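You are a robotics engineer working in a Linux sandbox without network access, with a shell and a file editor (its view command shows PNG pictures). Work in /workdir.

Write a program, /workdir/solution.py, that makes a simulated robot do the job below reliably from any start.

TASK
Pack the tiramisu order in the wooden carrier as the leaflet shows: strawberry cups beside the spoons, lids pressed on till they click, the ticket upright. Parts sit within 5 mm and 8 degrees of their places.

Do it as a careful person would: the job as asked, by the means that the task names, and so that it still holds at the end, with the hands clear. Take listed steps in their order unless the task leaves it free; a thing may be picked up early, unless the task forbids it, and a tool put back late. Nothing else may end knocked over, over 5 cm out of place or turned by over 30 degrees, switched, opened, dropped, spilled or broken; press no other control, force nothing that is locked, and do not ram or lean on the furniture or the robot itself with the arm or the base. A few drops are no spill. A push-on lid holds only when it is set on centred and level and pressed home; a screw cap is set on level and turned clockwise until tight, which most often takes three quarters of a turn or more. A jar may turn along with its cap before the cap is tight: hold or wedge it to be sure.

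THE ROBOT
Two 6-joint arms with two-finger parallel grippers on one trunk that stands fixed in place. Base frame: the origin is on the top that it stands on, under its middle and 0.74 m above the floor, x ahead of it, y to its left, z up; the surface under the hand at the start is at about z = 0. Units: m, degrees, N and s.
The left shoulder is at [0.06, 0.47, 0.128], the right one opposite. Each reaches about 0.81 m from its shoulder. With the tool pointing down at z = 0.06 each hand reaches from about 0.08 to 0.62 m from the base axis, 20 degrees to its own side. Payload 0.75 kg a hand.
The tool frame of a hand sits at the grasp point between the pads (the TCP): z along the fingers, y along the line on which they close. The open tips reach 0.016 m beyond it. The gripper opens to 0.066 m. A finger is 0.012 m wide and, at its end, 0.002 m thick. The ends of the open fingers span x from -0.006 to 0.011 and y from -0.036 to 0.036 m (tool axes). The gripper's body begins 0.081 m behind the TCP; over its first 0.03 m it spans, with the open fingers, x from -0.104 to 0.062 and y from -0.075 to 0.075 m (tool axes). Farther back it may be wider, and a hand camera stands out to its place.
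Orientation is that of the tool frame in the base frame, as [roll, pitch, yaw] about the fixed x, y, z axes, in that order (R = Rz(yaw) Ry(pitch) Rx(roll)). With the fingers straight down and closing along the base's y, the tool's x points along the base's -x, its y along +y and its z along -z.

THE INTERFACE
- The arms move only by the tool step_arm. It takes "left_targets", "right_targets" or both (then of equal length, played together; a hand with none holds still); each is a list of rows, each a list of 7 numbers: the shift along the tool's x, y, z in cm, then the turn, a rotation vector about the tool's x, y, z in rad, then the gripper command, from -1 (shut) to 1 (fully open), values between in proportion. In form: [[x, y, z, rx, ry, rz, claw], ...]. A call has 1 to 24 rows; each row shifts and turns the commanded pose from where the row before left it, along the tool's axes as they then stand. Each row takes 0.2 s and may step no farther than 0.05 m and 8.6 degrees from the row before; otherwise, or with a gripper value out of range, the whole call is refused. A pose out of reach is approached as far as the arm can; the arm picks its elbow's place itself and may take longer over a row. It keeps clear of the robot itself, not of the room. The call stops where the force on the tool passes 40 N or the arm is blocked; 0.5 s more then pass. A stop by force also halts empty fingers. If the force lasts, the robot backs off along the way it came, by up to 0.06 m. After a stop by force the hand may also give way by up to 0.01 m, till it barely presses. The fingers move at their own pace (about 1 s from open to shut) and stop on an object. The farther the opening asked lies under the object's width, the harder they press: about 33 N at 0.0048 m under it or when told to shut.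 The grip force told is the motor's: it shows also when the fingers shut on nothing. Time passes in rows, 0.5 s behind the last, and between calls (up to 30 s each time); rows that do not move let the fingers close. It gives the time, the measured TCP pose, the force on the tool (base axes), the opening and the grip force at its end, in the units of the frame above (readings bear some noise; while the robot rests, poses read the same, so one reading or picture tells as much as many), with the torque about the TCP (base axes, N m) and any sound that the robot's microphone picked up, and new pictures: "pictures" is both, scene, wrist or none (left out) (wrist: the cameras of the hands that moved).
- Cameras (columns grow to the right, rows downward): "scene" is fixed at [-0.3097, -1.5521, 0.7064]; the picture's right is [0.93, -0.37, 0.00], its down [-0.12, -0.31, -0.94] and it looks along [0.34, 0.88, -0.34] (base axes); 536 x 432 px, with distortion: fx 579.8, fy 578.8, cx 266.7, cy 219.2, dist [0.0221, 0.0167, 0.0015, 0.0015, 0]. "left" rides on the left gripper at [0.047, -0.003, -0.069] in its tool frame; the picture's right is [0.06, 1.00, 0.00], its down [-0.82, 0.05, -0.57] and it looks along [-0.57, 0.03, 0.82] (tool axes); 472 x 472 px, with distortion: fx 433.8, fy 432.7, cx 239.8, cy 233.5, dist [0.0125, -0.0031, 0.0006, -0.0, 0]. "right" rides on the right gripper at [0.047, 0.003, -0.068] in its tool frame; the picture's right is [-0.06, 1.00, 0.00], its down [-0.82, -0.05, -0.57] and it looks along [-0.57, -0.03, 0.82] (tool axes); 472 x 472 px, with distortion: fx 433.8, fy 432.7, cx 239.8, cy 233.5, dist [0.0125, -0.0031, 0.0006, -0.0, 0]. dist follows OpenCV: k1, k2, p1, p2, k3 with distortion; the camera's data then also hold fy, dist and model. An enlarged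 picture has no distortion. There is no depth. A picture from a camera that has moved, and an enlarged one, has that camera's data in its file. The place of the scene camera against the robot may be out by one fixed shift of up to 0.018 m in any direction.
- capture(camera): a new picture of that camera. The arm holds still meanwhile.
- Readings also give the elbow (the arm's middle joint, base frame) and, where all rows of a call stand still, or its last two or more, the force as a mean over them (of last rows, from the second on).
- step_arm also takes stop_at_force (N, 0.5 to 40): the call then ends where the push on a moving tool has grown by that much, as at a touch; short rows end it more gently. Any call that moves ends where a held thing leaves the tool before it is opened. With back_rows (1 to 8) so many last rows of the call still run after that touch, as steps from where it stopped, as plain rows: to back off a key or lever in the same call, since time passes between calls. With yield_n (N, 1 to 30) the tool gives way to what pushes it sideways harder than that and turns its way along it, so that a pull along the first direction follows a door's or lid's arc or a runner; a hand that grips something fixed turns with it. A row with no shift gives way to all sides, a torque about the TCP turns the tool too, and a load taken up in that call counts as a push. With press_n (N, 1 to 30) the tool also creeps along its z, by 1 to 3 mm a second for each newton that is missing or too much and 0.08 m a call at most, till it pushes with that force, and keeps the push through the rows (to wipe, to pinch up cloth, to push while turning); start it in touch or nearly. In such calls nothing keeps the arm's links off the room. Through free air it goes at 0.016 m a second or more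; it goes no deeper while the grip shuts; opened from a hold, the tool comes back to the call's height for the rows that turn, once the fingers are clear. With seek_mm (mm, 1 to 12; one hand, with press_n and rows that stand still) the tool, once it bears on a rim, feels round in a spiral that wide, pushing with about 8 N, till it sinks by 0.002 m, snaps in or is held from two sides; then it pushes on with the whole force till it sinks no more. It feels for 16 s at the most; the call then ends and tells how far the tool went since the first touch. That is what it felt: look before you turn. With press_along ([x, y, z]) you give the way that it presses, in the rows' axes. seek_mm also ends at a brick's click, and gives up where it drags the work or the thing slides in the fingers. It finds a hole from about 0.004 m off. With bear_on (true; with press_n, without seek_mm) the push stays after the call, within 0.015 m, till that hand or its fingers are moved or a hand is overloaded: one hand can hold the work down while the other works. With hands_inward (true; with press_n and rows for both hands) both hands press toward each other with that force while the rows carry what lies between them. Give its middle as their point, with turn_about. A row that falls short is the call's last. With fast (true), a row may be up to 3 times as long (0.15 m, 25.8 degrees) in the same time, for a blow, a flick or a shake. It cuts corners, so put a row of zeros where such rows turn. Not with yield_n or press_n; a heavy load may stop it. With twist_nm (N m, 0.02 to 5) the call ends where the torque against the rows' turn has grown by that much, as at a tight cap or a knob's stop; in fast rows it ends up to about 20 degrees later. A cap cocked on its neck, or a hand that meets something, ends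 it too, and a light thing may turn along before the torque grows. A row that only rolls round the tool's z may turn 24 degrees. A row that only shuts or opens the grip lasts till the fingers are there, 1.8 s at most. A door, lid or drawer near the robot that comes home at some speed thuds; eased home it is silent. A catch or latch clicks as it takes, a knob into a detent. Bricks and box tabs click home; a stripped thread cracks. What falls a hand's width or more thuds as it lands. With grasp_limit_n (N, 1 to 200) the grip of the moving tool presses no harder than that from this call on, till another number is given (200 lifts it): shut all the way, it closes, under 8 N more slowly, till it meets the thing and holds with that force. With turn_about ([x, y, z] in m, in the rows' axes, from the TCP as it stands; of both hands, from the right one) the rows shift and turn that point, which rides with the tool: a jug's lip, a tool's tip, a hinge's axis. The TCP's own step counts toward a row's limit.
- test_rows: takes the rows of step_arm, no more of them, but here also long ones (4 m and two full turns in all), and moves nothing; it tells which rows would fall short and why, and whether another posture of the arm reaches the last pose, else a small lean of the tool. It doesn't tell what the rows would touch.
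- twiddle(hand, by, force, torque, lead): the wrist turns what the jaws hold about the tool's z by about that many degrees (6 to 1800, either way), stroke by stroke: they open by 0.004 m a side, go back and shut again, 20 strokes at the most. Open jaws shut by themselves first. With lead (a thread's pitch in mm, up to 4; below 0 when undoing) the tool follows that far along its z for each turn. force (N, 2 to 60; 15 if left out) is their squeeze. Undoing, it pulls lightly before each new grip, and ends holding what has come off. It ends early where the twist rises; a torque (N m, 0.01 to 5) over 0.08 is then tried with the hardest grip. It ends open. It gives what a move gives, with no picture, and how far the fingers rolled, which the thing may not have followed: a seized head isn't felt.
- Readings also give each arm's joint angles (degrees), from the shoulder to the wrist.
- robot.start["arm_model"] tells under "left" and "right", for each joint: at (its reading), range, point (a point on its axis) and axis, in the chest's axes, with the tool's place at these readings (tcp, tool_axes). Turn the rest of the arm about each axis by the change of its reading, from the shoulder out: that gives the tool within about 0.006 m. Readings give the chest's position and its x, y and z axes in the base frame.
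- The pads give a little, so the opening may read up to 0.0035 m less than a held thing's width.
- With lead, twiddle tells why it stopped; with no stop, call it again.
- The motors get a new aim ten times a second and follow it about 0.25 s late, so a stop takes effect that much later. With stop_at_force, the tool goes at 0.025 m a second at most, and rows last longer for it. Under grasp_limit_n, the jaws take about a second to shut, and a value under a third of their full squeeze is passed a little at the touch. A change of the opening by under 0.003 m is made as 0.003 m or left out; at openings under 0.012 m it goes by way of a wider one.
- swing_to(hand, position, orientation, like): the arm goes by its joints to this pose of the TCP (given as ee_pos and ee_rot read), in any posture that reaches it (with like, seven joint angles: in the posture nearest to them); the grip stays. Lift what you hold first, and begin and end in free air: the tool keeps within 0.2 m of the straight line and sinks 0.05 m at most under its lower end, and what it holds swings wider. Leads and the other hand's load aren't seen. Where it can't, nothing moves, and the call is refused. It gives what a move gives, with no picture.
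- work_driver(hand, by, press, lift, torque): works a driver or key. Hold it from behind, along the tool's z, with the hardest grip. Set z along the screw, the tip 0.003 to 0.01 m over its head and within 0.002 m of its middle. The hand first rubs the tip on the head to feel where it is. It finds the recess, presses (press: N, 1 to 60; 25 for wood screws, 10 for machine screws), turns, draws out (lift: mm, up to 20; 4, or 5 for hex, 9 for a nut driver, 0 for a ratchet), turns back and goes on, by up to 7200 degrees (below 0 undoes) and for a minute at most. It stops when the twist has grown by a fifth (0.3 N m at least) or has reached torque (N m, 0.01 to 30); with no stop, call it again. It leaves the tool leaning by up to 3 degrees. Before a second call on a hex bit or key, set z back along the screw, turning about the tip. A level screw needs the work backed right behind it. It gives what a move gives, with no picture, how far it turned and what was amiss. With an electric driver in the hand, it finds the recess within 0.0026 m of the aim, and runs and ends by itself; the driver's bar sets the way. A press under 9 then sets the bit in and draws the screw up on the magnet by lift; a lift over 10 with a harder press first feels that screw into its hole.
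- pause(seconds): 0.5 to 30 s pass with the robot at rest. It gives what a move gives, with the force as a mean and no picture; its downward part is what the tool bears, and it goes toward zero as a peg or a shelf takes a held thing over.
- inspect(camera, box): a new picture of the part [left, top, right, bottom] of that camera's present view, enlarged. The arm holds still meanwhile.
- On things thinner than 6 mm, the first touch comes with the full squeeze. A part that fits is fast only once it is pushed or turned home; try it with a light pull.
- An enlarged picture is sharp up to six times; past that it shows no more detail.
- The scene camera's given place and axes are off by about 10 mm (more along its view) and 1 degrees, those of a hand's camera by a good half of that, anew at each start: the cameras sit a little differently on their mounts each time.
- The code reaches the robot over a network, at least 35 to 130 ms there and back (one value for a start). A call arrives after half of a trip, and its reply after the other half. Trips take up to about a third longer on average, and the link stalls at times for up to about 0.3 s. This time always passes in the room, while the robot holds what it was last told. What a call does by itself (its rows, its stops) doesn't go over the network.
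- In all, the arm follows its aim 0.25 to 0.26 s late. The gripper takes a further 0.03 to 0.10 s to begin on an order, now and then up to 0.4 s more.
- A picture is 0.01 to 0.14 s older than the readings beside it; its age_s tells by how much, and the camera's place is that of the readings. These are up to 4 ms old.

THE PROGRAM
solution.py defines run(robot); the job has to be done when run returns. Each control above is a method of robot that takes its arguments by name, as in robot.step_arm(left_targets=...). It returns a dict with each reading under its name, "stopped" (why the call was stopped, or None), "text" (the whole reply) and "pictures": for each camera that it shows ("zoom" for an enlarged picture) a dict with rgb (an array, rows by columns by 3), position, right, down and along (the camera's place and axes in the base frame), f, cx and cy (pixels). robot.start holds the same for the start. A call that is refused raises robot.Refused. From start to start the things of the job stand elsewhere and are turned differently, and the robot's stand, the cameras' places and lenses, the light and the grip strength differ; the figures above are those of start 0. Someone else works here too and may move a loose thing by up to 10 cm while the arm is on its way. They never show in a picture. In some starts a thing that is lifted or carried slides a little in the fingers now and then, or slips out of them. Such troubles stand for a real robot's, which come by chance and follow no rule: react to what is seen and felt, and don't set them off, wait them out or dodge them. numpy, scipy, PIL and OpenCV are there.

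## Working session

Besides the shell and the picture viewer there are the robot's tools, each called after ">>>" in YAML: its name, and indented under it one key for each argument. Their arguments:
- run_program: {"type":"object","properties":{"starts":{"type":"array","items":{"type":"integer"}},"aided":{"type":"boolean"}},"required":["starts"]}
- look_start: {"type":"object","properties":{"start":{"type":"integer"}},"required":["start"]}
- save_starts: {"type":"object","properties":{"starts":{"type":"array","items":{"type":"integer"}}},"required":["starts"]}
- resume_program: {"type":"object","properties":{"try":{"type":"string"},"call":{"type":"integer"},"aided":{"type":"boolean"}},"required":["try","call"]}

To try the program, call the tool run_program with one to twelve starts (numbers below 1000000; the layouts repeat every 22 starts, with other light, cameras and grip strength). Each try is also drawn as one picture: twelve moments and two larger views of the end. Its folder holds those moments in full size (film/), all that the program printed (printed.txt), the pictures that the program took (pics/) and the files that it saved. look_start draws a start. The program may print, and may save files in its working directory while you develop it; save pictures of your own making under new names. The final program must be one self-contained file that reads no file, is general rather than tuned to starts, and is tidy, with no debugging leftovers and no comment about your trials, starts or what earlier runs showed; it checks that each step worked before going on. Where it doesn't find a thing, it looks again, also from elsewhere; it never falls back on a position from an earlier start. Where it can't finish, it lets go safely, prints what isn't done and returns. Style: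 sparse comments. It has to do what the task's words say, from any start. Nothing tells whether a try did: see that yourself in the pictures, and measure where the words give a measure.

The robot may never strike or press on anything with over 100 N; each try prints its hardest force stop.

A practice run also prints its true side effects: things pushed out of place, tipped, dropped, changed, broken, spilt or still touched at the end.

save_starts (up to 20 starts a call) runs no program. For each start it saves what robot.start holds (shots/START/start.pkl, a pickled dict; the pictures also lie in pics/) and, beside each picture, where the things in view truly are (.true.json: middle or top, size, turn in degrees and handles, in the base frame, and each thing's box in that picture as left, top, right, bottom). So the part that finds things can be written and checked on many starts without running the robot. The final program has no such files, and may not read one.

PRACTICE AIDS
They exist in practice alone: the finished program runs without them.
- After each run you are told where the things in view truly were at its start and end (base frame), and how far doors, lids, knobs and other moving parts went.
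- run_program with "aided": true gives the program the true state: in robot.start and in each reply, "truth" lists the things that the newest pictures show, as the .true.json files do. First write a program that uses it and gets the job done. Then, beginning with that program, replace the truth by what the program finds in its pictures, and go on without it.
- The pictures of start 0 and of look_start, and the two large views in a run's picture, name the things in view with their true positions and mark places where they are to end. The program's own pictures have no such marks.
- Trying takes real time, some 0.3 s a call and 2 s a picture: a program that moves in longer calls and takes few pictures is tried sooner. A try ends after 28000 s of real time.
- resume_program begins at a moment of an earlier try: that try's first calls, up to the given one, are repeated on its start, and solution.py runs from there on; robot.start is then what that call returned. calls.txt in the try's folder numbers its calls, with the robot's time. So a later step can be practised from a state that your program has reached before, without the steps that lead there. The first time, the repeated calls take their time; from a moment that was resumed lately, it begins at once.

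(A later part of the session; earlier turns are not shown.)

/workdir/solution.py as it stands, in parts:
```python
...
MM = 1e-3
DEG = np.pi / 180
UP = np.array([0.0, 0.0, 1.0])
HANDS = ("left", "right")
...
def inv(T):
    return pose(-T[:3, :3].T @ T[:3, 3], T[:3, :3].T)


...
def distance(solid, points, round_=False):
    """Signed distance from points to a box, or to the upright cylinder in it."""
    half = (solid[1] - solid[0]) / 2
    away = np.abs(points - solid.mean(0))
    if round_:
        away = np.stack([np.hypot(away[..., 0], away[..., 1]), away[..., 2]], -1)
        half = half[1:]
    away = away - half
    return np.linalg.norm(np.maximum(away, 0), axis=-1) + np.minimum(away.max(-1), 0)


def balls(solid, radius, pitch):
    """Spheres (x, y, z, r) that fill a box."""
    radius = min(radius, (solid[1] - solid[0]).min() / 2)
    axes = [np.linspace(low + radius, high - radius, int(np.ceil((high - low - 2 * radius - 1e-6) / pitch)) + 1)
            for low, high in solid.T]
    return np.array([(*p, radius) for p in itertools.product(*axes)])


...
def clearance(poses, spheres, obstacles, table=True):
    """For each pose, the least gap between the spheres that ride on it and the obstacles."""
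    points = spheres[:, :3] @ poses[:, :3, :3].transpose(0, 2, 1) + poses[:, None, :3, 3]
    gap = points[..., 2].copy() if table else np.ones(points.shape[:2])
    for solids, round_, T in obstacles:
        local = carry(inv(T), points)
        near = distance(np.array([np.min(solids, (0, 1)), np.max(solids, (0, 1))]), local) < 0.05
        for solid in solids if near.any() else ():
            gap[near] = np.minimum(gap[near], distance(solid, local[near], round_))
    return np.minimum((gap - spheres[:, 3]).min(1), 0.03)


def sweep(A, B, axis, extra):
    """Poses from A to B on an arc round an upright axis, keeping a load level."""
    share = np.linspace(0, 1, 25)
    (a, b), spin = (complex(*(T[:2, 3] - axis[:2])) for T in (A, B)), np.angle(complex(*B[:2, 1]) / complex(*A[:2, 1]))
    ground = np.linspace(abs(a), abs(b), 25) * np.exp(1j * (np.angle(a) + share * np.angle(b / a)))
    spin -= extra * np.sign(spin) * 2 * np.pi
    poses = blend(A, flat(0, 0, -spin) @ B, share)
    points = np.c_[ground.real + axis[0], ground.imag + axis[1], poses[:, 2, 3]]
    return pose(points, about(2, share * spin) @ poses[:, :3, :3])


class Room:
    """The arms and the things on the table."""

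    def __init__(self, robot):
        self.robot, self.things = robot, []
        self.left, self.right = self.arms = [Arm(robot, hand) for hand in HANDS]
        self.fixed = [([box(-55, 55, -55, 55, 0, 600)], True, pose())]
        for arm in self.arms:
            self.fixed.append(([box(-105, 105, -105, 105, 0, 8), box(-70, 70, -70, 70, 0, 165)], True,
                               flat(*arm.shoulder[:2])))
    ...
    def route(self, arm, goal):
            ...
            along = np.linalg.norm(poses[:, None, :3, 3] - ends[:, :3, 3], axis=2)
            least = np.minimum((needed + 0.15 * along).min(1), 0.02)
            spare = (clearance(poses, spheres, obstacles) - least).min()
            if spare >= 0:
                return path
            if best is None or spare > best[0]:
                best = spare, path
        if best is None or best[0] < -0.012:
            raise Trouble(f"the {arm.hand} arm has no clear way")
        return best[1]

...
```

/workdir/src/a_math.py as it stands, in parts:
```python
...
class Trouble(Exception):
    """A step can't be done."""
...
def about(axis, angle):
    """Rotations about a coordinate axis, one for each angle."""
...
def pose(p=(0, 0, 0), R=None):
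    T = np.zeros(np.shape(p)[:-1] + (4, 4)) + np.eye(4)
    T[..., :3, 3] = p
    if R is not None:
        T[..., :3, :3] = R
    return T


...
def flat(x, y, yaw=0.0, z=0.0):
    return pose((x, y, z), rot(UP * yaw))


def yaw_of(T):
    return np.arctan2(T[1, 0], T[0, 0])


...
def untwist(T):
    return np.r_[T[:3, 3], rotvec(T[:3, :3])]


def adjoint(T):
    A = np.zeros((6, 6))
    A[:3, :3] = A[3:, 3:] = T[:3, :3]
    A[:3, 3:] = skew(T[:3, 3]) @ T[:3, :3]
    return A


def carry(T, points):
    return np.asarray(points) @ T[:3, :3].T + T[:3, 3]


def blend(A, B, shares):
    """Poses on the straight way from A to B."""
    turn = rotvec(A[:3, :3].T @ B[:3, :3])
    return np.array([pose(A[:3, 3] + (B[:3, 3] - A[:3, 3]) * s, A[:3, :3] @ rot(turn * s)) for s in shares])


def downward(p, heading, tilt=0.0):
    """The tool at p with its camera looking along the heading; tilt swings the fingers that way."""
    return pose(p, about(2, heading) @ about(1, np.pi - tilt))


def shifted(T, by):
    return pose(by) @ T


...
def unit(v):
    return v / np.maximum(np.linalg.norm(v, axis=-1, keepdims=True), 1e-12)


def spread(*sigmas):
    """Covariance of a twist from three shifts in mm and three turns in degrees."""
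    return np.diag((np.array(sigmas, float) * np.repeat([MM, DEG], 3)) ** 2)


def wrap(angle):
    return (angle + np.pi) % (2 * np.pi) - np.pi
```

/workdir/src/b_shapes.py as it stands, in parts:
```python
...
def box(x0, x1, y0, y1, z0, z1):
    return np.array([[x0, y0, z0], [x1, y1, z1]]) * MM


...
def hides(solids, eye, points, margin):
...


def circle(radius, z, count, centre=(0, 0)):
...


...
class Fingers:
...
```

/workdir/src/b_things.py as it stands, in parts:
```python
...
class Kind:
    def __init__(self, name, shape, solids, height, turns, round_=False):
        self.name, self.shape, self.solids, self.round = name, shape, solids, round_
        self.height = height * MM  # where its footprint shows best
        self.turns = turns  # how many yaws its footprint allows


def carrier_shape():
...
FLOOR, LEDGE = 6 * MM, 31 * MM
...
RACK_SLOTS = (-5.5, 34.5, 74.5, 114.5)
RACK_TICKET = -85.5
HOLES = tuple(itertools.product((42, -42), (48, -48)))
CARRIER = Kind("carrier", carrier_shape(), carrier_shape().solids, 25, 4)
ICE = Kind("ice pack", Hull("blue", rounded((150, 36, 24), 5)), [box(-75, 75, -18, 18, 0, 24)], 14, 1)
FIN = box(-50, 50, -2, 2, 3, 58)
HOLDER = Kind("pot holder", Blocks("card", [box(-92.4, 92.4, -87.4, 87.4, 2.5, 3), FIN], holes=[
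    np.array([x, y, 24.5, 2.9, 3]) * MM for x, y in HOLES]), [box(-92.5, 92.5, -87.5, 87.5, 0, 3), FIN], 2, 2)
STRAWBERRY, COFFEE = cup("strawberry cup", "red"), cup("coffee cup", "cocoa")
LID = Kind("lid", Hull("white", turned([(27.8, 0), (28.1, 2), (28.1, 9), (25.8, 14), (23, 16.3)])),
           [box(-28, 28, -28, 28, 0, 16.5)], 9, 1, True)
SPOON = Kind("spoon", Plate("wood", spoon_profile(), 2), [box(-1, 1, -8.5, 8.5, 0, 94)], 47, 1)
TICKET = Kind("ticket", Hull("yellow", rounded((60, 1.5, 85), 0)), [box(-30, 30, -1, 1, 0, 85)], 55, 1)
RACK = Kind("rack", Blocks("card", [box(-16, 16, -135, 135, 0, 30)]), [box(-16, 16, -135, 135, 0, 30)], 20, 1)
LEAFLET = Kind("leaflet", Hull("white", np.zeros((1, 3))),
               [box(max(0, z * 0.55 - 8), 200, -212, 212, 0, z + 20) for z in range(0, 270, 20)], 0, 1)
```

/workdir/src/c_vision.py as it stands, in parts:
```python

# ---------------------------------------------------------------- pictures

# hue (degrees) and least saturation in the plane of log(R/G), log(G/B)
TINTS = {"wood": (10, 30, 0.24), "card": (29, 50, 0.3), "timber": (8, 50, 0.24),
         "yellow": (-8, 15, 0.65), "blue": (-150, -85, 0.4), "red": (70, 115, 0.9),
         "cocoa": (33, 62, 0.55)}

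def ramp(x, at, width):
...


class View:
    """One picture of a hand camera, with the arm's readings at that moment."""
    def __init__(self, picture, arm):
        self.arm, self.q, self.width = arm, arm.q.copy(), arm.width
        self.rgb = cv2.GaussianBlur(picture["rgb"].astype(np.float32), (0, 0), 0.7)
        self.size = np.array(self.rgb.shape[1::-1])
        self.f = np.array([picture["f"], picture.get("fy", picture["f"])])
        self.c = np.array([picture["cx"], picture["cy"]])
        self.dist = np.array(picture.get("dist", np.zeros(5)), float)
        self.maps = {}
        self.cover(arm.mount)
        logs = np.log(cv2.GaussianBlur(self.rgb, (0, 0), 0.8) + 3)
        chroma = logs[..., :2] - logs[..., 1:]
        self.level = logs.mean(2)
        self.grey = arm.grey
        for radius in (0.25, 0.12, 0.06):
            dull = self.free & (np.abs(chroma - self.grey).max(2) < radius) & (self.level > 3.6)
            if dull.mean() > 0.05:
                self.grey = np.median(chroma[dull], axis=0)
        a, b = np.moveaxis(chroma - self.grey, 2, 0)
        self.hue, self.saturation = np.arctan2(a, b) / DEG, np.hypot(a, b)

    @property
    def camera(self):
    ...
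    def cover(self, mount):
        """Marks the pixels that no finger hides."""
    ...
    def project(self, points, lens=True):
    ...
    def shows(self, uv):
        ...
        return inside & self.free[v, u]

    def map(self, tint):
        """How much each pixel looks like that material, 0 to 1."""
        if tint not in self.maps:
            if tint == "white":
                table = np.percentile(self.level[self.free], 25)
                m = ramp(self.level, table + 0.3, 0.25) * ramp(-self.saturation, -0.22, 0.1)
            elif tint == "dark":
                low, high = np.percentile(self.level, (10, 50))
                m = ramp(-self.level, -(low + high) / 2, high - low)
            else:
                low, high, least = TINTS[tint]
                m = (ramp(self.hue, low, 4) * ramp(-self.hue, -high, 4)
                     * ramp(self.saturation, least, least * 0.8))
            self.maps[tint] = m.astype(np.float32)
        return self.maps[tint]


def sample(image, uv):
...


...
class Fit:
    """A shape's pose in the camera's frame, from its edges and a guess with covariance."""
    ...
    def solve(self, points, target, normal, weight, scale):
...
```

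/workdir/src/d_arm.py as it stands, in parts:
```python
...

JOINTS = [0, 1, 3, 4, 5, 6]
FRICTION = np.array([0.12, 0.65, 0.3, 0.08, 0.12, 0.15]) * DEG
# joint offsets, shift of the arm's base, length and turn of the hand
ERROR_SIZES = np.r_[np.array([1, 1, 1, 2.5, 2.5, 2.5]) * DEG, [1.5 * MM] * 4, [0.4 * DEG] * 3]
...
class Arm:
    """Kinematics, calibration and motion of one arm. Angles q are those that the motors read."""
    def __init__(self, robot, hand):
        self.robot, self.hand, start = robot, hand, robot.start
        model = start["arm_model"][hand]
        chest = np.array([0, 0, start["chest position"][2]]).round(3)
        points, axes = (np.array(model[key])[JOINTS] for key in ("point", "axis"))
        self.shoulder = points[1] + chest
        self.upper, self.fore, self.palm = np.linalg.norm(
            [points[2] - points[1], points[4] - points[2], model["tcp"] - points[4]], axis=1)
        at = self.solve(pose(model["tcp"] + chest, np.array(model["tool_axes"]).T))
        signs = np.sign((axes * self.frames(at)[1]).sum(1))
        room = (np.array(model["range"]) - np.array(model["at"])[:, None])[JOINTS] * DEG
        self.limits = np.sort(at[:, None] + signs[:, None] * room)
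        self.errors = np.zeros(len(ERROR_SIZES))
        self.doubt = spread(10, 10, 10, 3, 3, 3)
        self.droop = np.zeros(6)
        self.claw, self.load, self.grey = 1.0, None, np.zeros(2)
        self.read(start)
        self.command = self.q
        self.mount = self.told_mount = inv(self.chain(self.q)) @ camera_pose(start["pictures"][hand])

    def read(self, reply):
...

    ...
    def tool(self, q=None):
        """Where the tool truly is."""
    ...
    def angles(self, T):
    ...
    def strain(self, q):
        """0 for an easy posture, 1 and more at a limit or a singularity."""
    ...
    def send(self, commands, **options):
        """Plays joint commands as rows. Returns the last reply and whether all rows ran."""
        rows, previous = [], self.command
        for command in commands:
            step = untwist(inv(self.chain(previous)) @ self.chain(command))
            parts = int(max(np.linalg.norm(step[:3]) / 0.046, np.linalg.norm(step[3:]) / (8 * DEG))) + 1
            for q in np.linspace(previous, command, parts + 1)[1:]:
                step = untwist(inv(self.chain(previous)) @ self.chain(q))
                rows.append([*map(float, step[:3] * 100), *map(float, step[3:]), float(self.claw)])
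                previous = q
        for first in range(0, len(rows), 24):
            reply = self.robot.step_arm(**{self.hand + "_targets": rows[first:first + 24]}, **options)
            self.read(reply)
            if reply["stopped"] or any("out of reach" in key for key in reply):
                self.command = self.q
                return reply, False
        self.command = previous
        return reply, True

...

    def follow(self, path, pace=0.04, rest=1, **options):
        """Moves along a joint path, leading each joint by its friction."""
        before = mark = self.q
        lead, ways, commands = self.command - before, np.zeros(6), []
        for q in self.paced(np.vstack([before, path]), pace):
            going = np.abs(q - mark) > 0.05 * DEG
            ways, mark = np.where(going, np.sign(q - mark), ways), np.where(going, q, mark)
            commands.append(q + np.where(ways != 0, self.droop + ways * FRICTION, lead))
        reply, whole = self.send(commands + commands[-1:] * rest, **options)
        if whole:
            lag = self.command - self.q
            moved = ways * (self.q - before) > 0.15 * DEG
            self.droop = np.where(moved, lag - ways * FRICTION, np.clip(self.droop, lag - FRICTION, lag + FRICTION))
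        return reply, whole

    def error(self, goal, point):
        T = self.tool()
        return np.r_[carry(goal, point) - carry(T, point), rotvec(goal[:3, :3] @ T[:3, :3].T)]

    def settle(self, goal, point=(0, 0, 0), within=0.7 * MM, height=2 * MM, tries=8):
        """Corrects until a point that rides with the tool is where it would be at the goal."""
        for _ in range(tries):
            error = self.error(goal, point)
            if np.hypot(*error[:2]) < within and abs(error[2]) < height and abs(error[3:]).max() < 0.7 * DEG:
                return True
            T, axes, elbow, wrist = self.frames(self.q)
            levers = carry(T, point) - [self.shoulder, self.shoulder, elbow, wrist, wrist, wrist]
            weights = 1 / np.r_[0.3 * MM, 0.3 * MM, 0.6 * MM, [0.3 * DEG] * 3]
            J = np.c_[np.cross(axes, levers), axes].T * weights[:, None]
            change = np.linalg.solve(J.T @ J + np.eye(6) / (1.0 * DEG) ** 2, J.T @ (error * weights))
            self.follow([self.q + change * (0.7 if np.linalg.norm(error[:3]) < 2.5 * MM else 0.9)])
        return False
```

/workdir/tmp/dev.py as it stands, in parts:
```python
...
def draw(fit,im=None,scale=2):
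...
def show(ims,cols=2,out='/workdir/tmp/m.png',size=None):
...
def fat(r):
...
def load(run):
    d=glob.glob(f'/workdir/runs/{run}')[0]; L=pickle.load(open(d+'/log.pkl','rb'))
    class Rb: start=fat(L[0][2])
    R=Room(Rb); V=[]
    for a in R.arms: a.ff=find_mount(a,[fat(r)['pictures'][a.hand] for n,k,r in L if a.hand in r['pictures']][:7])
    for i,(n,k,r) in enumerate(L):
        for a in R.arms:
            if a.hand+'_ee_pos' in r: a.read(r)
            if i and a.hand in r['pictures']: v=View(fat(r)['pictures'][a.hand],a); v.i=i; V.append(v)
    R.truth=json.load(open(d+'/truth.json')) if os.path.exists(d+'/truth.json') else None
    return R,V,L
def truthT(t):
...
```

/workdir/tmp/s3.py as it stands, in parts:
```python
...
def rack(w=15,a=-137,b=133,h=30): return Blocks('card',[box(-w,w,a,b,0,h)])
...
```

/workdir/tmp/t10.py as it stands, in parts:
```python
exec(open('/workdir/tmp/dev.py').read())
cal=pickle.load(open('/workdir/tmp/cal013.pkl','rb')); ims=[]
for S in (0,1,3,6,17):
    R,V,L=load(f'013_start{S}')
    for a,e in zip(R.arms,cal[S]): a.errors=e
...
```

View /workdir/tmp/m.png

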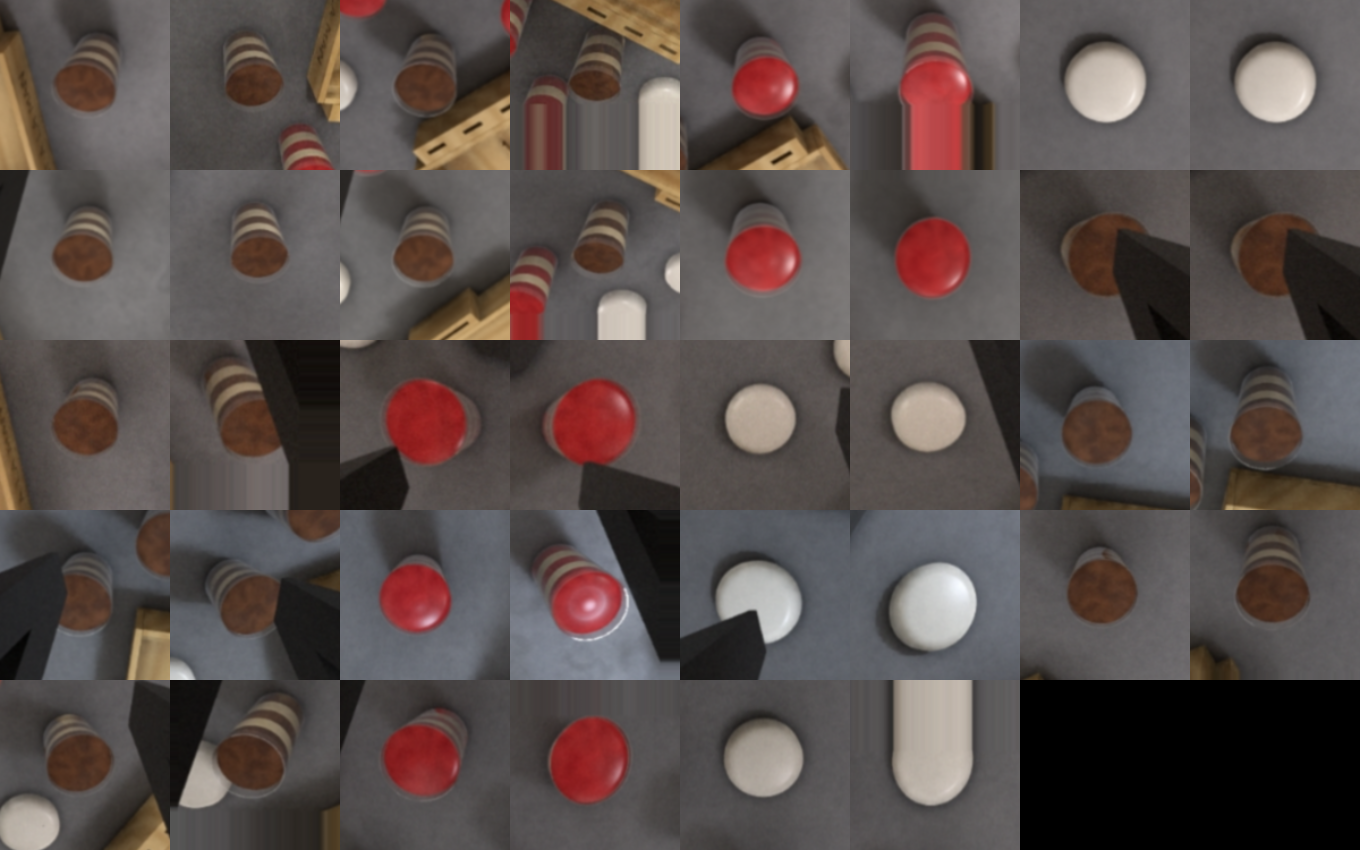

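```bash
cd /workdir && python3 - <<'E'
import re
def sub(f,a,b,n=1):
    s=open(f).read(); assert a in s,(f,a); open(f,'w').write(s.replace(a,b) if n==0 else s.replace(a,b,n))
f='src/c_vision.py'
sub(f,'''"card": (29, 50, 0.3), "timber": (8, 50, 0.24),
         "yellow": (-8, 15, 0.65), "blue": (-150, -85, 0.4), "red": (70, 115, 0.9),
         "cocoa": (33, 62, 0.55)}''','''"card": (29, 47, 0.3), "yellow": (-8, 15, 0.65), "blue": (-150, -85, 0.4),
         "red": (70, 115, 0.7), "cocoa": (44, 62, 0.33)}''')
sub(f,'''        self.arm, self.q, self.width = arm, arm.q.copy(), arm.width
        self.rgb =''','''        self.picture, self.arm, self.q, self.width = picture, arm, arm.q.copy(), arm.width
        self.rgb =''')
sub(f,'''        self.maps = {}
        self.cover(arm.mount)
        logs''','''        self.develop()

    def develop(self):
        self.maps = {}
        self.cover(self.arm.mount)
        logs''')
sub(f,"self.grey = arm.grey","self.grey = self.arm.grey")
sub(f,'''        self.hue, self.saturation = np.arctan2(a, b) / DEG, np.hypot(a, b)
''','''        self.hue, self.saturation = np.arctan2(a, b) / DEG, np.hypot(a, b)
        self.table = min(np.percentile(self.level[self.free], 35), self.arm.table + 0.15)
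''')
sub(f,'''                table = np.percentile(self.level[self.free], 25)
                m = ramp(self.level, table + 0.3, 0.25)''','''                m = ramp(self.level, self.table + 0.38, 0.25)''')
f='src/d_arm.py'
sub(f,'''        self.claw, self.load, self.grey = 1.0, None, np.zeros(2)
''','''        self.claw, self.load, self.grip, self.partner = 1.0, None, None, None
        self.grey, self.table = np.zeros(2), np.inf
''')
sub(f,"JOINTS = [0, 1, 3, 4, 5, 6]\n","JOINTS = [0, 1, 3, 4, 5, 6]\nOPEN = 66 * MM\n")
sub(f,'''            self.read(reply)
            if reply["stopped"]''','''            self.read(reply)
            self.partner.read(reply)
            if reply["stopped"]''')
sub(f,"def follow(self, path, pace=0.04, rest=1, **options):","def follow(self, path, pace=0.04, free=True, **options):")
sub(f,'''commands[-1:] * rest, **options)
        if whole:''','''commands[-1:], **options)
        if whole and free:''')
sub(f,'''    def error(self, goal, point):''','''    def glide(self, goal, pace=0.02, **options):
        return self.follow(self.angles(blend(self.tool(), goal, np.linspace(0, 1, 7)[1:])), pace, **options)

    def fingers(self, width, **options):
        self.claw = 2 * min(width / OPEN, 1) - 1
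        return self.send([self.command], **options)[0]

    def error(self, goal, point):''')
sub(f,"def settle(self, goal, point=(0, 0, 0), within=0.7 * MM, height=2 * MM, tries=8):","def settle(self, goal, point=(0, 0, 0), within=0.7 * MM, height=2 * MM, tries=8, **options):")
sub(f,"< 2.5 * MM else 0.9)])","< 2.5 * MM else 0.9)], **options)")
E
cat > src/e_room.py <<'E'

# ---------------------------------------------------------------- clearance

def distance(solid, points, round_=False):
    """Signed distance from points to a box, or to the upright cylinder in it."""
    half = (solid[1] - solid[0]) / 2
    away = np.abs(points - solid.mean(0))
    if round_:
        away = np.stack([np.hypot(away[..., 0], away[..., 1]), away[..., 2]], -1)
        half = half[1:]
    away = away - half
    return np.linalg.norm(np.maximum(away, 0), axis=-1) + np.minimum(away.max(-1), 0)


def balls(solid, radius, pitch):
    """Spheres (x, y, z, r) that fill a box."""
    radius = min(radius, (solid[1] - solid[0]).min() / 2)
    axes = [np.linspace(low + radius, high - radius, int(np.ceil((high - low - 2 * radius - 1e-6) / pitch)) + 1)
            for low, high in solid.T]
    return np.array([(*p, radius) for p in itertools.product(*axes)])


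HAND_SOLIDS = [box(28, 64, -18, 18, -95, -58), box(-45, 64, -76, 76, -112, -81), box(-105, -45, -45, 45, -150, -81),
               box(-45, 40, -45, 45, -215, -112)]
HAND_BALLS = np.vstack([balls(solid, 16 * MM, 24 * MM) for solid in HAND_SOLIDS])
FINGER_BALLS = np.vstack([
    balls(box(max(-3.5 - 0.42 * h, -40), min(8.5 + 0.2 * h, 22), 0, 2 * r, 17 - h - r, 17 - h + r), r * MM,
          max(4, 1.3 * r) * MM)
    for h, r in ((h, min(1 + 0.22 * h, 15)) for h in (1, 4, 8, 13, 19, 26, 35, 46, 59, 74, 90))])


def hand_balls(width):
    one = FINGER_BALLS + [0, width / 2, 0, 0]
    return np.vstack([one, one * [1, -1, 1, 1], HAND_BALLS])


def hand_solids(width):
    half = width / 2 / MM
    return HAND_SOLIDS + [
        np.sort(box(-4 - 0.42 * h, 9 + 0.2 * h, half, half + 2 + 0.44 * h, 17 - h, 27 - h) * [1, side, 1], axis=0)
        for h in range(10, 101, 10) for side in (-1, 1)]


def part_balls(kind, G):
    if kind.round:
        radius, top = kind.solids[0][1, 1:]
        rim = np.vstack([circle(radius - 5 * MM, z, 16)[0] for z in np.arange(5 * MM, top, 10 * MM)])
        spheres = np.c_[rim, np.full(len(rim), 5 * MM)]
    else:
        spheres = np.vstack([balls(solid, 6 * MM, 14 * MM) for solid in kind.solids])
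    return np.c_[carry(G, spheres[:, :3]), spheres[:, 3]]


def clearance(poses, spheres, obstacles, floor=0.0):
    """For each pose, the least gap between the spheres that ride on it and the obstacles."""
    points = spheres[:, :3] @ poses[:, :3, :3].transpose(0, 2, 1) + poses[:, None, :3, 3]
    gap = points[..., 2] - floor
    for solids, round_, T in obstacles:
        local = carry(inv(T), points)
        near = distance(np.array([np.min(solids, (0, 1)), np.max(solids, (0, 1))]), local) < 0.06
        for solid in solids if near.any() else ():
            gap[near] = np.minimum(gap[near], distance(solid, local[near], round_))
    return np.minimum((gap - spheres[:, 3]).min(1), 0.04)


def sweep(A, B, axis, long_way):
    """Poses from A to B on an arc round an upright axis, keeping a load level."""
    share = np.linspace(0, 1, 25)
    a, b = (complex(*(T[:2, 3] - axis[:2])) for T in (A, B))
    ground = np.linspace(abs(a), abs(b), 25) * np.exp(1j * (np.angle(a) + share * np.angle(b / a)))
    spin = np.angle(complex(*B[:2, 1]) / complex(*A[:2, 1]))
    spin -= long_way * np.sign(spin) * 2 * np.pi
    poses = blend(A, flat(0, 0, -spin) @ B, share)
    points = np.c_[ground.real + axis[0], ground.imag + axis[1], poses[:, 2, 3]]
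    return pose(points, about(2, share * spin) @ poses[:, :3, :3])


def facing(arm, target, heading, tilt, range_, row):
    """Tool pose that has the target at this range and this far down the picture's middle."""
    T = downward((0, 0, 0), heading, tilt)
    return shifted(T, target - carry(T @ arm.mount, unit(np.array([0, (row - 0.5) * 1.09, 1])) * range_))


def outlook(arm, radius, z, tilt, azimuth):
    heading = np.sign(arm.shoulder[1]) * azimuth * DEG
    return downward(np.r_[arm.shoulder[:2] + radius * about(2, heading)[:2, 0], z], heading, tilt * DEG)


# radius round the shoulder, height, tilt and azimuth (below 0: inward)
PARKED = (0.15, 0.26, -20, -5)
OUTLOOKS = [(0.27, 0.31, -10, azimuth) for azimuth in (-86, -58, -30, -2)] + [(0.15, 0.26, -20, -65), PARKED]


class Thing:
    def __init__(self, kind, T=None):
        self.kind, self.T = kind, T
        self.seat = None  # its pose in the carrier, once it is packed

    @property
    def middle(self):
        return carry(self.T, UP * self.kind.height)


class Room:
    """The arms and the things on the table."""

    def __init__(self, robot):
        self.robot = robot
        self.left, self.right = self.arms = [Arm(robot, hand) for hand in HANDS]
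        self.left.partner, self.right.partner = self.right, self.left
        self.things = [Thing(kind) for kind in [CARRIER, LEAFLET, RACK] + ORDER]
        self.carrier, self.leaflet, self.rack = self.things[:3]
        self.fixed = [([box(-55, 55, -55, 55, 0, 600)], True, pose())]
        for arm in self.arms:
            self.fixed.append(([box(-105, 105, -105, 105, 0, 8), box(-70, 70, -70, 70, 0, 165)], True,
                               flat(*arm.shoulder[:2])))

    def all_of(self, *kinds):
        return [thing for thing in self.things if thing.kind in kinds]

    def standing(self, *skip):
        held = [arm.load for arm in self.arms]
        return [t for t in self.things if t.T is not None and t not in skip and t not in held]

    def put(self, thing, T):
        thing.T = T
        for packed in self.things if thing is self.carrier else ():
            if packed.seat is not None:
                packed.T = T @ packed.seat

    def obstacles(self, arm, *skip, partner=True):
        found = self.fixed + [(t.kind.solids, t.kind.round, t.T) for t in self.standing(*skip)]
        other = arm.partner
        if partner:
            found.append((hand_solids(other.width), False, other.tool()))
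        if partner and other.load and other.load not in skip:
            found.append((other.load.kind.solids, other.load.kind.round, other.tool() @ other.grip))
        return found

    def route(self, arm, goal):
        """A clear joint path to a pose, as low as may be but above whatever stands on the table."""
        start, obstacles, spheres = arm.tool(), self.obstacles(arm), hand_balls(arm.width)
        if arm.load:
            spheres = np.vstack([spheres, part_balls(arm.load.kind, arm.grip)])
        ends = np.array([start, goal])
        needed = clearance(ends, spheres, obstacles) - 1.5 * MM
        allowed = max(0.9, arm.strain(arm.angles(ends)).max() + 0.05)
        lowest = (ends[:, 2, 3] - (ends[:, 2, :3] @ spheres[:, :3].T + ends[:, 2:3, 3]).min(1)).max() + 0.072
        best = None
        for lift, pull, way in itertools.product((0, 0.02, 0.04, 0.07, 0.1, 0.15, 0.2), (0, 0.05), range(3)):
            height = max(min(ends[:, 2, 3]), lowest) + lift
            A, B = (shifted(T, np.r_[unit((arm.shoulder - T[:3, 3])[:2]) * pull, max(0, height - T[2, 3])])
                    for T in ends)
            if way == 2:
                across = np.linspace(arm.angles(A), arm.angles(B), 25)
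            else:
                across = arm.angles(sweep(A, B, arm.shoulder, way))
            path = np.vstack([arm.angles(blend(start, A, np.linspace(0, 1, 7))), across,
                              arm.angles(blend(B, goal, np.linspace(0, 1, 7)))])
            if arm.strain(path).max() > allowed or np.abs(np.diff(path, axis=0)).max() > 25 * DEG:
                continue
            poses = arm.tool(path)
            # near either end the gap may be as small as it is there
            along = np.linalg.norm(poses[:, None, :3, 3] - ends[:, :3, 3], axis=2)
            least = np.minimum((needed + 0.15 * along).min(1), 0.018)
            spare = (clearance(poses, spheres, obstacles) - least).min()
            if spare >= 0:
                return path
            if best is None or spare > best[0]:
                best = spare, path
        if best is None or best[0] < -0.01:
            raise Trouble(f"the {arm.hand} arm has no clear way")
        return best[1]

    def travel(self, arm, goal):
        for _ in range(3):
            if np.abs(arm.angles(goal) - arm.q).max() < 0.7 * DEG or arm.follow(self.route(arm, goal))[1]:
                return
        raise Trouble(f"the {arm.hand} arm is held up")

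    def park(self, arm):
        if np.abs(arm.angles(outlook(arm, *PARKED)) - arm.q).max() > 12 * DEG:
            self.travel(arm, outlook(arm, *PARKED))

    def vantages(self, arm, target, range_, *skip, row=0.42):
        """Easy, clear tool poses from which the camera sees a point."""
        azimuth = np.arctan2(*(target - arm.shoulder)[1::-1])
        poses = np.array([facing(arm, target, azimuth + turn * DEG, tilt * DEG, range_, row)
                          for turn in range(-90, 91, 15) for tilt in (-25, -12, 0, 12, 25, 38)])
        poses = poses[arm.strain(arm.angles(poses)) < 0.72]
        if len(poses):
            poses = poses[clearance(poses, hand_balls(OPEN), self.obstacles(arm), 0.05) > 0.028]
        for solids, _, T in self.obstacles(arm, *skip):
            eyes = carry(inv(T), (poses @ arm.mount)[:, :3, 3])
            poses = poses[~hides(solids, carry(inv(T), target), eyes, 0.0)]
        return poses

    def look(self, arm):
        return View(self.robot.capture(camera=arm.hand)["pictures"][arm.hand], arm)
E
cat > src/f_survey.py <<'E'

# ---------------------------------------------------------------- finding things

STILL = spread(2, 2, 0.1, 0.1, 0.1, 1.5)
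ROUGH = spread(12, 12, 0.1, 0.1, 0.1, 6)
TABLE = ((0.0, 0.66), (-0.62, 0.68))


def sight(room, view, thing, T, cov, doubt=None):
    """Fits a thing near the pose T. The fit's T is where it is as that arm reckons."""
    arm, back = view.arm, inv(view.camera)
    M = back @ T
    to_part = adjoint(inv(arm.mount @ M))
    cov = cov + to_part @ (arm.doubt if doubt is None else doubt) @ to_part.T
    size = np.abs(np.array(thing.kind.solids)).max() / 2
    sigma = np.sqrt(np.diag(cov))
    reach = 2.5 * np.hypot(sigma[:3].max(), size * sigma[3:].max()) * view.f[0] / np.linalg.norm(M[:3, 3])
    screens = [(solids, back @ P) for solids, _, P in room.obstacles(arm, thing, room.leaflet)]
    if arm.load not in (None, thing):
        screens.append((arm.load.kind.solids, inv(arm.mount) @ arm.grip))
    fit = Fit(view, thing.kind.shape, M, cov, int(np.clip(reach, 5, 70)), screens)
    fit.T = view.camera @ fit.M
    fit.good = fit.support > 0.6 and fit.count >= thing.kind.least
    return fit


def upright(fit, kind):
    """The pose on the table of a thing that a fit has found."""
    middle = carry(fit.T, UP * kind.height)
    return flat(*middle[:2], 0 if kind.round else yaw_of(fit.T))


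def best_views(views, kind, T, count):
    """The views that show the most of a part's outline, from the nearest."""
    def merit(view):
        M = inv(view.camera) @ T
        here = carry(M, np.reshape([list(itertools.product(*solid.T)) for solid in kind.solids], (-1, 3)))
        shown = (view.shows(view.project(here)) & (here[:, 2] > 0.02)).mean()
        return shown ** 2 / np.linalg.norm(M[:3, 3])
    return [view for view in sorted(views, key=merit, reverse=True)[:count] if merit(view) > 0]


def plan_view(views, tint, z, xs, ys):
    """The level z seen from above: how much each spot looks like that material, -0.5 to 0.5."""
    points = np.stack([*np.meshgrid(xs, ys), np.full((len(ys), len(xs)), z)], -1).reshape(-1, 3)
    total, weight = np.zeros(len(points)), np.full(len(points), 1e-6)
    for view in views:
        camera = view.camera
        here = carry(inv(camera), points)
        uv = view.project(here)
        w = view.shows(uv) * (here[:, 2] > 0.02) * ((camera[2, 3] - z) / np.linalg.norm(here, axis=1)) ** 4
        total += w * (sample(view.map(tint), uv.reshape(len(ys), len(xs), 2)).ravel() - 0.5)
        weight += w
    return (total / weight).reshape(len(ys), len(xs)).astype(np.float32)


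def candidates(views, kind, area, count, pitch=4 * MM):
    """Likely poses of a part in an area, the best first, by its footprint."""
    reach = int(np.abs(np.array(kind.solids)[:, :, :2]).max() * 1.45 / pitch) + 5
    xs, ys = (np.arange(low - reach * pitch, high + reach * pitch, pitch) for low, high in area)
    image = plan_view(views, kind.shape.tint, kind.height, xs, ys)
    steps = np.arange(-reach, reach + 1) * pitch
    grid = np.stack(np.meshgrid(steps, steps, [0.0]), -1)[:, :, 0]
    outline = [solid * [1, 1, 0] + [[0, 0, -1], [0, 0, 1]] for solid in kind.solids]
    yaws = np.arange(-40, 41, 4) if kind is LEAFLET else np.arange(0, 1 if kind.round else 180, 4)
    scores = []
    for yaw in yaws * DEG:
        away = np.min([distance(solid, grid @ about(2, yaw), kind.round) for solid in outline], axis=0)
        inside, outside = away < -2 * MM, (away > 3 * MM) & (away < 15 * MM)
        template = (inside / inside.sum() - outside / outside.sum()).astype(np.float32)
        scores.append(cv2.matchTemplate(image, template, cv2.TM_CCORR))
    score, which, found = np.max(scores, axis=0), np.argmax(scores, axis=0), []
    while len(found) < count and score.max() > 0.25:
        row, column = np.unravel_index(score.argmax(), score.shape)
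        found.append(flat(xs[column + reach], ys[row + reach], yaws[which[row, column]] * DEG))
        cv2.circle(score, (int(column), int(row)), int(0.045 / pitch), 0, -1)
    return found


def confirm(room, thing, views, guesses, cov):
    """Takes the guess that the views bear out best as the thing's pose."""
    kind = thing.kind
    views = best_views(views, kind, guesses[0], 2)
    trials = [[sight(room, view, thing, T, cov) for view in views] for T in guesses]
    fits = max(trials, key=lambda fits: sum(fit.count * fit.support for fit in fits))
    for fit in fits:
        if fit.good and np.linalg.eigvalsh(fit.cov[:2, :2])[-1] < (3 * MM) ** 2:
            T = upright(fit, kind)
            twins = [t for t in room.standing(thing) if t.kind.round and kind.round]
            if all(np.linalg.norm((T - t.T)[:2, 3]) > 0.04 for t in twins):
                room.put(thing, T)
                return True
    return False


def locate(room, thing, views, anywhere=False):
    """Finds a thing that stands on the table: where it was, or near there, or anywhere."""
    kind, area = thing.kind, TABLE
    if thing.T is not None:
        if confirm(room, thing, views, [thing.T], STILL):
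            return True
        if not anywhere:
            area = thing.T[:2, 3:] + [-0.13, 0.13]
    for T in candidates(views, kind, area, 10 if kind.round else 4):
        if confirm(room, thing, views, [T @ flat(0, 0, k * np.pi / 2) for k in range(kind.turns)], ROUGH):
            return True
    return False


def calibrate(arms, fits):
    """Fits both arms' errors to sightings of one part that lies still on the table."""
    count = len(ERROR_SIZES)
    start = np.r_[fits[0].T[:2, 3], yaw_of(fits[0].T)]
    weights = []
    for fit in fits:
        to_part = adjoint(inv(fit.view.arm.mount @ fit.M))
        cov = fit.cov + to_part @ spread(0.4, 0.4, 0.4, 0.12, 0.12, 0.12) @ to_part.T
        weights.append(np.linalg.inv(np.linalg.cholesky(cov)))

    def place(x):
        return flat(*(start + x[2 * count:] * [50 * MM, 50 * MM, 10 * DEG]))

    def misses(x):
        for arm, errors in zip(arms, x[:2 * count].reshape(2, count)):
            arm.errors = errors * ERROR_SIZES
        back = inv(place(x))
        return np.array([weight @ untwist(back @ fit.view.camera @ fit.M) for fit, weight in zip(fits, weights)])

    x = np.concatenate([arm.errors / ERROR_SIZES for arm in arms] + [np.zeros(3)])
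    for tolerance in (1e6, 100, 25, 15):
        miss = misses(x)
        trust = 1 / np.sqrt(1 + (miss ** 2).sum(1, keepdims=True) / tolerance)
        J = np.array([((misses(x + step) - miss) * trust).ravel() * 1e3 for step in np.eye(len(x)) * 1e-3]).T
        x = x - np.linalg.solve(J.T @ J + np.eye(len(x)), J.T @ (miss * trust).ravel() + x)
    return place(x), np.linalg.norm(misses(x), axis=1)


def find_mount(arm, views):
    """Finds the camera's place on the hand from the open fingers, which stay put in its pictures."""
    view = View({**views[0].picture, "rgb": np.mean([view.picture["rgb"] for view in views], axis=0)}, arm)
    view.free[2:-2, 3:-2] = True
    told = arm.mount
    cov = adjoint(told) @ spread(6, 6, 6, 0.35, 0.35, 0.35) @ adjoint(told).T
    fits = [Fit(view, Fingers(view.width), inv(told @ pose(UP * depth * MM)), cov, 70) for depth in (0, -6, 6, -12, 12)]
    best = max(fits, key=lambda fit: fit.support)
    if best.support < 0.6:
        raise Trouble(f"the {arm.hand} camera doesn't show its fingers")
    arm.mount = inv(best.M)
    arm.grey = np.median([view.grey for view in views], axis=0)
    arm.table = np.median([view.table for view in views])
    for view in views:
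        view.develop()


def scan(room, arm):
    room.park(arm.partner)
    views = []
    for place in OUTLOOKS:
        room.travel(arm, outlook(arm, *place))
        views.append(room.look(arm))
    return views


def calibrate_on_carrier(room, views):
    carrier = room.carrier
    fits = [fit for fit in (sight(room, view, carrier, carrier.T, STILL) for view in views) if fit.good]
    if {fit.view.arm for fit in fits} != set(room.arms):
        raise Trouble("the carrier isn't seen by both cameras")
    carrier.T, misses = calibrate(room.arms, fits)
    return misses


def find_rack(room, views):
    """Finds the rack, and which way round it stands by the ticket."""
    rack, (ticket,) = room.rack, room.all_of(TICKET)
    if not locate(room, rack, views):
        return False
    ways = [rack.T, rack.T @ flat(0, 0, np.pi)]
    slot = flat(0, RACK_TICKET * MM, 0, FLOOR + TICKET.height)
    xs = np.arange(-0.02, 0.021, 0.004)
    rack.T = max(ways, key=lambda T: plan_view(views, "yellow", slot[2, 3], *((T @ slot)[:2, 3:] + xs)).sum())
    ticket.T = rack.T @ flat(0, RACK_TICKET * MM, -np.pi / 2, FLOOR)
    for spoon, y in zip(room.all_of(SPOON), RACK_SLOTS):
        spoon.T = rack.T @ flat(0, y * MM, -np.pi / 2, FLOOR)
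    return True


def understand(room, views):
    """Finds all that the views show."""
    for T in candidates(views, LEAFLET, TABLE, 1):
        room.leaflet.T = T
    find_rack(room, views)
    for thing in room.all_of(ICE, HOLDER, STRAWBERRY, COFFEE, LID):
        locate(room, thing, views)


def survey(room):
    views = []
    for arm in room.arms:
        own = scan(room, arm)
        find_mount(arm, own)
        views += own
    if not locate(room, room.carrier, views):
        raise Trouble("the carrier isn't found")
    calibrate_on_carrier(room, views)
    for arm in room.arms:
        arm.doubt = spread(3, 3, 3, 0.8, 0.8, 0.8)
    understand(room, views)
    for arm in room.arms[::-1]:
        poses = np.vstack([room.vantages(arm, room.carrier.middle, range_, room.carrier) for range_ in (0.26, 0.32)])
        seen = [view.q for view in views if view.arm is arm]
        for _ in range(5):
            novelty = np.linalg.norm(arm.angles(poses)[:, None] - seen, axis=2).min(1)
            room.travel(arm, poses[novelty.argmax()])
            views.append(room.look(arm))
            seen.append(arm.q)
        room.park(arm)
    calibrate_on_carrier(room, views)
    for arm in room.arms:
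        arm.doubt = spread(1.2, 1.2, 1.2, 0.3, 0.3, 0.3)
    understand(room, views)
E
python3 - <<'E'
def sub(f,a,b,n=1):
    s=open(f).read(); assert a in s,(f,a); open(f,'w').write(s.replace(a,b) if n==0 else s.replace(a,b,n))
f='/workdir/src/b_things.py'
sub(f,'''    def __init__(self, name, shape, solids, height, turns, round_=False):
        self.name, self.shape, self.solids, self.round = name, shape, solids, round_
''','''    def __init__(self, name, shape, solids, height, turns, round_=False, least=35):
        self.name, self.shape, self.solids, self.round = name, shape, solids, round_
        self.least = least  # edge points that a sighting needs
''')
sub(f,"carrier_shape().solids, 25, 4)","carrier_shape().solids, 25, 4, least=80)")
s=open(f).read()+"ORDER = [ICE, HOLDER] + [STRAWBERRY] * 2 + [COFFEE] * 2 + [LID] * 4 + [SPOON] * 4 + [TICKET]\n"
open(f,'w').write(s)
sub('/workdir/src/d_arm.py',"self.mount = self.told_mount = ","self.mount = ")
f='/workdir/tmp/dev.py'
sub(f,'''    for a in R.arms: a.ff=find_mount(a,[fat(r)['pictures'][a.hand] for n,k,r in L if a.hand in r['pictures']][:7])
''','')
sub(f,'''    R.truth=json''','''    for a in R.arms: find_mount(a,[v for v in V if v.arm is a][:6])
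    for v in V: v.develop()
    R.truth=json''')
E
cat > tmp/t11.py <<'E'
exec(open('/workdir/tmp/dev.py').read())
names={'carrier':'carrier','ice pack':'ice','pot holder':'holder','strawberry cup':'straw','coffee cup':'coffee','lid':'lid','spoon':'spoon','ticket':'ticket'}
def report(R):
    W=truthT([t for t in R.truth if 'carrier' in t['name']][0]); out=[]
    for t in R.things:
        if t.T is None: out.append(t.kind.name+' NONE'); continue
        if t.kind.name not in names: out.append('%s (%.3f %.3f %d)'%(t.kind.name,*t.T[:2,3],yaw_of(t.T)/DEG)); continue
        T=t.T if t is R.carrier else W@inv(R.carrier.T)@t.T
        X=min((truthT(x) for x in R.truth if names[t.kind.name] in x['name']),key=lambda X:np.linalg.norm((X-T)[:2,3]))
        out.append('%s %.0f%s'%(t.kind.name[:4],np.linalg.norm((X-T)[:2,3])*1e3,'' if t.kind.round else '/%.0f'%(wrap(yaw_of(T)-yaw_of(X))/DEG)))
    print('  ',', '.join(out))
for S in (0,1,3,6,17):
    R,V,L=load(f'013_start{S}'); A=[v for k,v in enumerate(V[:14]) if k%7!=4]; t0=time.time()
    print(S,locate(R,R.carrier,A),calibrate_on_carrier(R,A))
    for a in R.arms: a.doubt=spread(3,3,3,.8,.8,.8)
    understand(R,A); report(R); t1=time.time()
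    A+=V[14:19]+V[28:33]; print('  ',calibrate_on_carrier(R,A))
    for a in R.arms: a.doubt=spread(1.2,1.2,1.2,.3,.3,.3)
    understand(R,A); report(R); print('   %.1f %.1f s'%(t1-t0,time.time()-t1))
E
python3 tmp/t11.py
```

```text
0 True [1.66 0.48 2.21 1.27 0.53]
   carr 2/1, leaflet (0.524 -0.020 0), rack (0.499 0.352 0), ice  5/180, pot  2/-1, stra 2, stra 2, coff 1, coff 3, lid 3, lid 1, lid 2, lid 4, spoo 2/-0, spoo 7/-0, spoo 3/-0, spoo 3/-0, tick 3/-0
   [1.51 1.62 1.46 2.12 0.9  0.65 1.33 1.05 0.88 0.9  0.95 2.73 0.86 1.21 0.56]
   carr 2/1, leaflet (0.524 -0.012 0), rack (0.498 0.354 0), ice  6/180, pot  3/-1, stra 2, stra 1, coff 1, coff 3, lid 3, lid 2, lid 2, lid 6, spoo 1/-1, spoo 6/-1, spoo 2/-1, spoo 2/-1, tick 1/-1
   6.1 3.8 s
1 True [0.98 0.46 1.52 3.19 0.38]
   carr 2/-0, leaflet (0.536 0.004 0), rack (0.502 0.348 0), ice  2/180, pot  2/-180, stra 2, stra 3, coff 2, coff 3, lid 4, lid 3, lid 2, lid 5, spoo 4/0, spoo 2/0, spoo 4/0, spoo 4/0, tick 3/0
   [1.39 1.97 1.88 2.1  2.12 1.46 2.89 2.47 1.11 1.58 1.03 1.06 0.59 1.08 1.57]
   carr 4/-0, leaflet (0.540 0.012 0), rack (0.503 0.350 0), ice  3/180, pot  2/-180, stra 0, stra 0, coff 0, coff 1, lid 1, lid 2, lid 1, lid 2, spoo 5/-0, spoo 3/-0, spoo 5/-0, spoo 5/-0, tick 4/-0
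   6.6 3.5 s
3 True [1.25 0.82 1.92 1.07 0.85 1.35]
   carr 1/-0, leaflet (0.440 -0.100 0), rack (0.404 0.250 0), ice  4/-1, pot  2/-0, stra 2, stra 1, coff 1, coff 2, lid 1, lid 2, lid 1, lid 1, spoo 1/-0, spoo 5/-0, spoo 1/-0, spoo 1/-0, tick 1/-0
   [1.79 1.51 0.97 1.77 1.19 1.11 1.09 1.02 1.44 1.43 0.59 0.4  1.09 0.4  0.5  2.24]
   carr 1/-0, leaflet (0.440 -0.100 0), rack (0.404 0.250 0), ice  6/-1, pot  3/-1, stra 2, stra 2, coff 2, coff 3, lid 2, lid 2, lid 2, lid 1, spoo 0/-0, spoo 6/-0, spoo 1/-0, spoo 1/-0, tick 1/-0
   5.9 3.8 s
6 True [7.06 0.89 1.3  1.05 2.32]
   carr 5/0, leaflet (0.496 -0.064 0), rack (0.453 0.301 0), ice  2/180, pot  2/1, stra 2, stra 0, coff 1, coff 3, lid 3, lid 1, lid 2, lid 3, spoo 4/0, spoo 3/0, spoo 4/0, spoo 5/0, tick 3/0
   [2.22 1.3  0.44 0.89 1.89 1.25 0.88 1.96 0.7  0.79 1.06 1.44 2.98 0.74 1.1  1.27]
   carr 7/0, leaflet (0.496 -0.068 0), rack (0.456 0.260 0), ice  3/180, pot  1/1, stra 1, stra 1, coff 1, coff 3, lid 0, lid 1, lid 1, lid 1, spoo 42/0, spoo 4/0, spoo 2/0, spoo 5/0, tick 42/0
   6.0 4.2 s
17 True [0.94 2.71 0.72 0.92]
   carr 6/-1, leaflet (0.544 -0.116 0), rack (0.504 0.246 0), ice  4/-0, pot  1/180, stra 1, stra 0, coff 2, coff 1, lid 1, lid 1, lid 1, lid 1, spoo 5/0, spoo 2/0, spoo 5/0, spoo 5/0, tick 4/0
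   [2.86 1.54 2.11 1.21 1.07 1.53 1.19 2.48 0.53 0.7  0.75 1.28 1.44 1.19]
   carr 6/-1, leaflet (0.544 -0.116 0), rack (0.506 0.245 0), ice  2/-0, pot  1/180, stra 1, stra 1, coff 2, coff 1, lid 1, lid 1, lid 0, lid 1, spoo 3/-0, spoo 4/-0, spoo 2/-0, spoo 2/-0, tick 2/-0
   6.6 4.0 s
```

```bash
cd /workdir && cat > tmp/t12.py <<'E'
exec(open('/workdir/tmp/dev.py').read())
cal=pickle.load(open('/workdir/tmp/cal013.pkl','rb')); ims=[]
for S in (6,0,3):
    R,V,L=load(f'013_start{S}')
    for a,e in zip(R.arms,cal[S]): a.errors=e; a.doubt=spread(1.2,1.2,1.2,.3,.3,.3)
    t=[t for t in R.truth if 'ticket' in t['name']][0]
    T=flat(t['centre'][0],t['centre'][1]+.0855)
    for v in best_views(V[:19],RACK,T,2):
        f=sight(R,v,R.rack,T,ROUGH); print(S,v.i,'%.2f'%f.support,f.count,untwist(inv(T)@f.T)*U,np.sqrt(np.diag(f.cov))*U)
        uv=v.project(carry(inv(v.camera)@T,[[0,y,.03] for y in (-.12,-.03,.015,.055,.095)]+[[-.016,y,.015] for y in (-.12,-.03,.015)]))
        print('   ',sample(v.hue,uv[None])[0],sample(v.saturation,uv[None])[0])
        ims.append(draw(f))
show(ims,3,size=520)
E
python3 tmp/t12.py
```

```text
6 7 0.84 110 [ 3.64  3.01 -0.34  0.04 -0.05  0.2 ] [0.6  0.91 1.3  0.31 0.29 0.19]
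    [40.43 40.99 42.09 39.3  38.27 43.49 42.12 41.97] [0.59 0.56 0.55 0.55 0.52 0.47 0.5  0.53]
6 9 0.88 61 [ 2.56  2.3  -0.22  0.02 -0.02  0.12] [0.79 0.44 1.53 0.31 0.3  0.36]
    [ 61.79  37.95  29.9   40.24  39.52   2.77  46.55 116.24] [0.16 0.05 0.04 0.58 0.57 0.03 0.13 0.05]
0 9 0.95 69 [-2.12  2.06 -0.33  0.01  0.03  0.47] [0.95 0.39 1.51 0.31 0.3  0.38]
    [21.55 40.2  45.55 43.9  42.57 57.77 53.64 50.14] [0.04 0.05 0.31 0.51 0.5  0.12 0.05 0.04]
0 7 0.87 104 [-3.07  2.02 -0.5   0.01  0.05  0.26] [0.84 0.72 1.4  0.31 0.29 0.24]
    [39.8  40.77 46.19 44.32 39.19 40.07 38.46 41.47] [0.53 0.51 0.44 0.5  0.16 0.67 0.65 0.65]
3 7 0.93 101 [ 2.38 -1.42 -0.33  0.   -0.01 -0.57] [0.48 0.37 1.27 0.31 0.29 0.18]
    [85.25 42.76 42.75 42.04 42.73 33.39 42.17 42.9 ] [0.07 0.55 0.52 0.51 0.49 0.03 0.53 0.51]
3 5 0.85 96 [ 2.16 -1.62 -0.24 -0.    0.   -0.66] [0.8  0.71 1.41 0.31 0.29 0.23]
    [40.61 44.82 45.88 43.53 46.7  38.75 37.86 36.76] [0.49 0.47 0.43 0.45 0.44 0.7  0.67 0.66]
```

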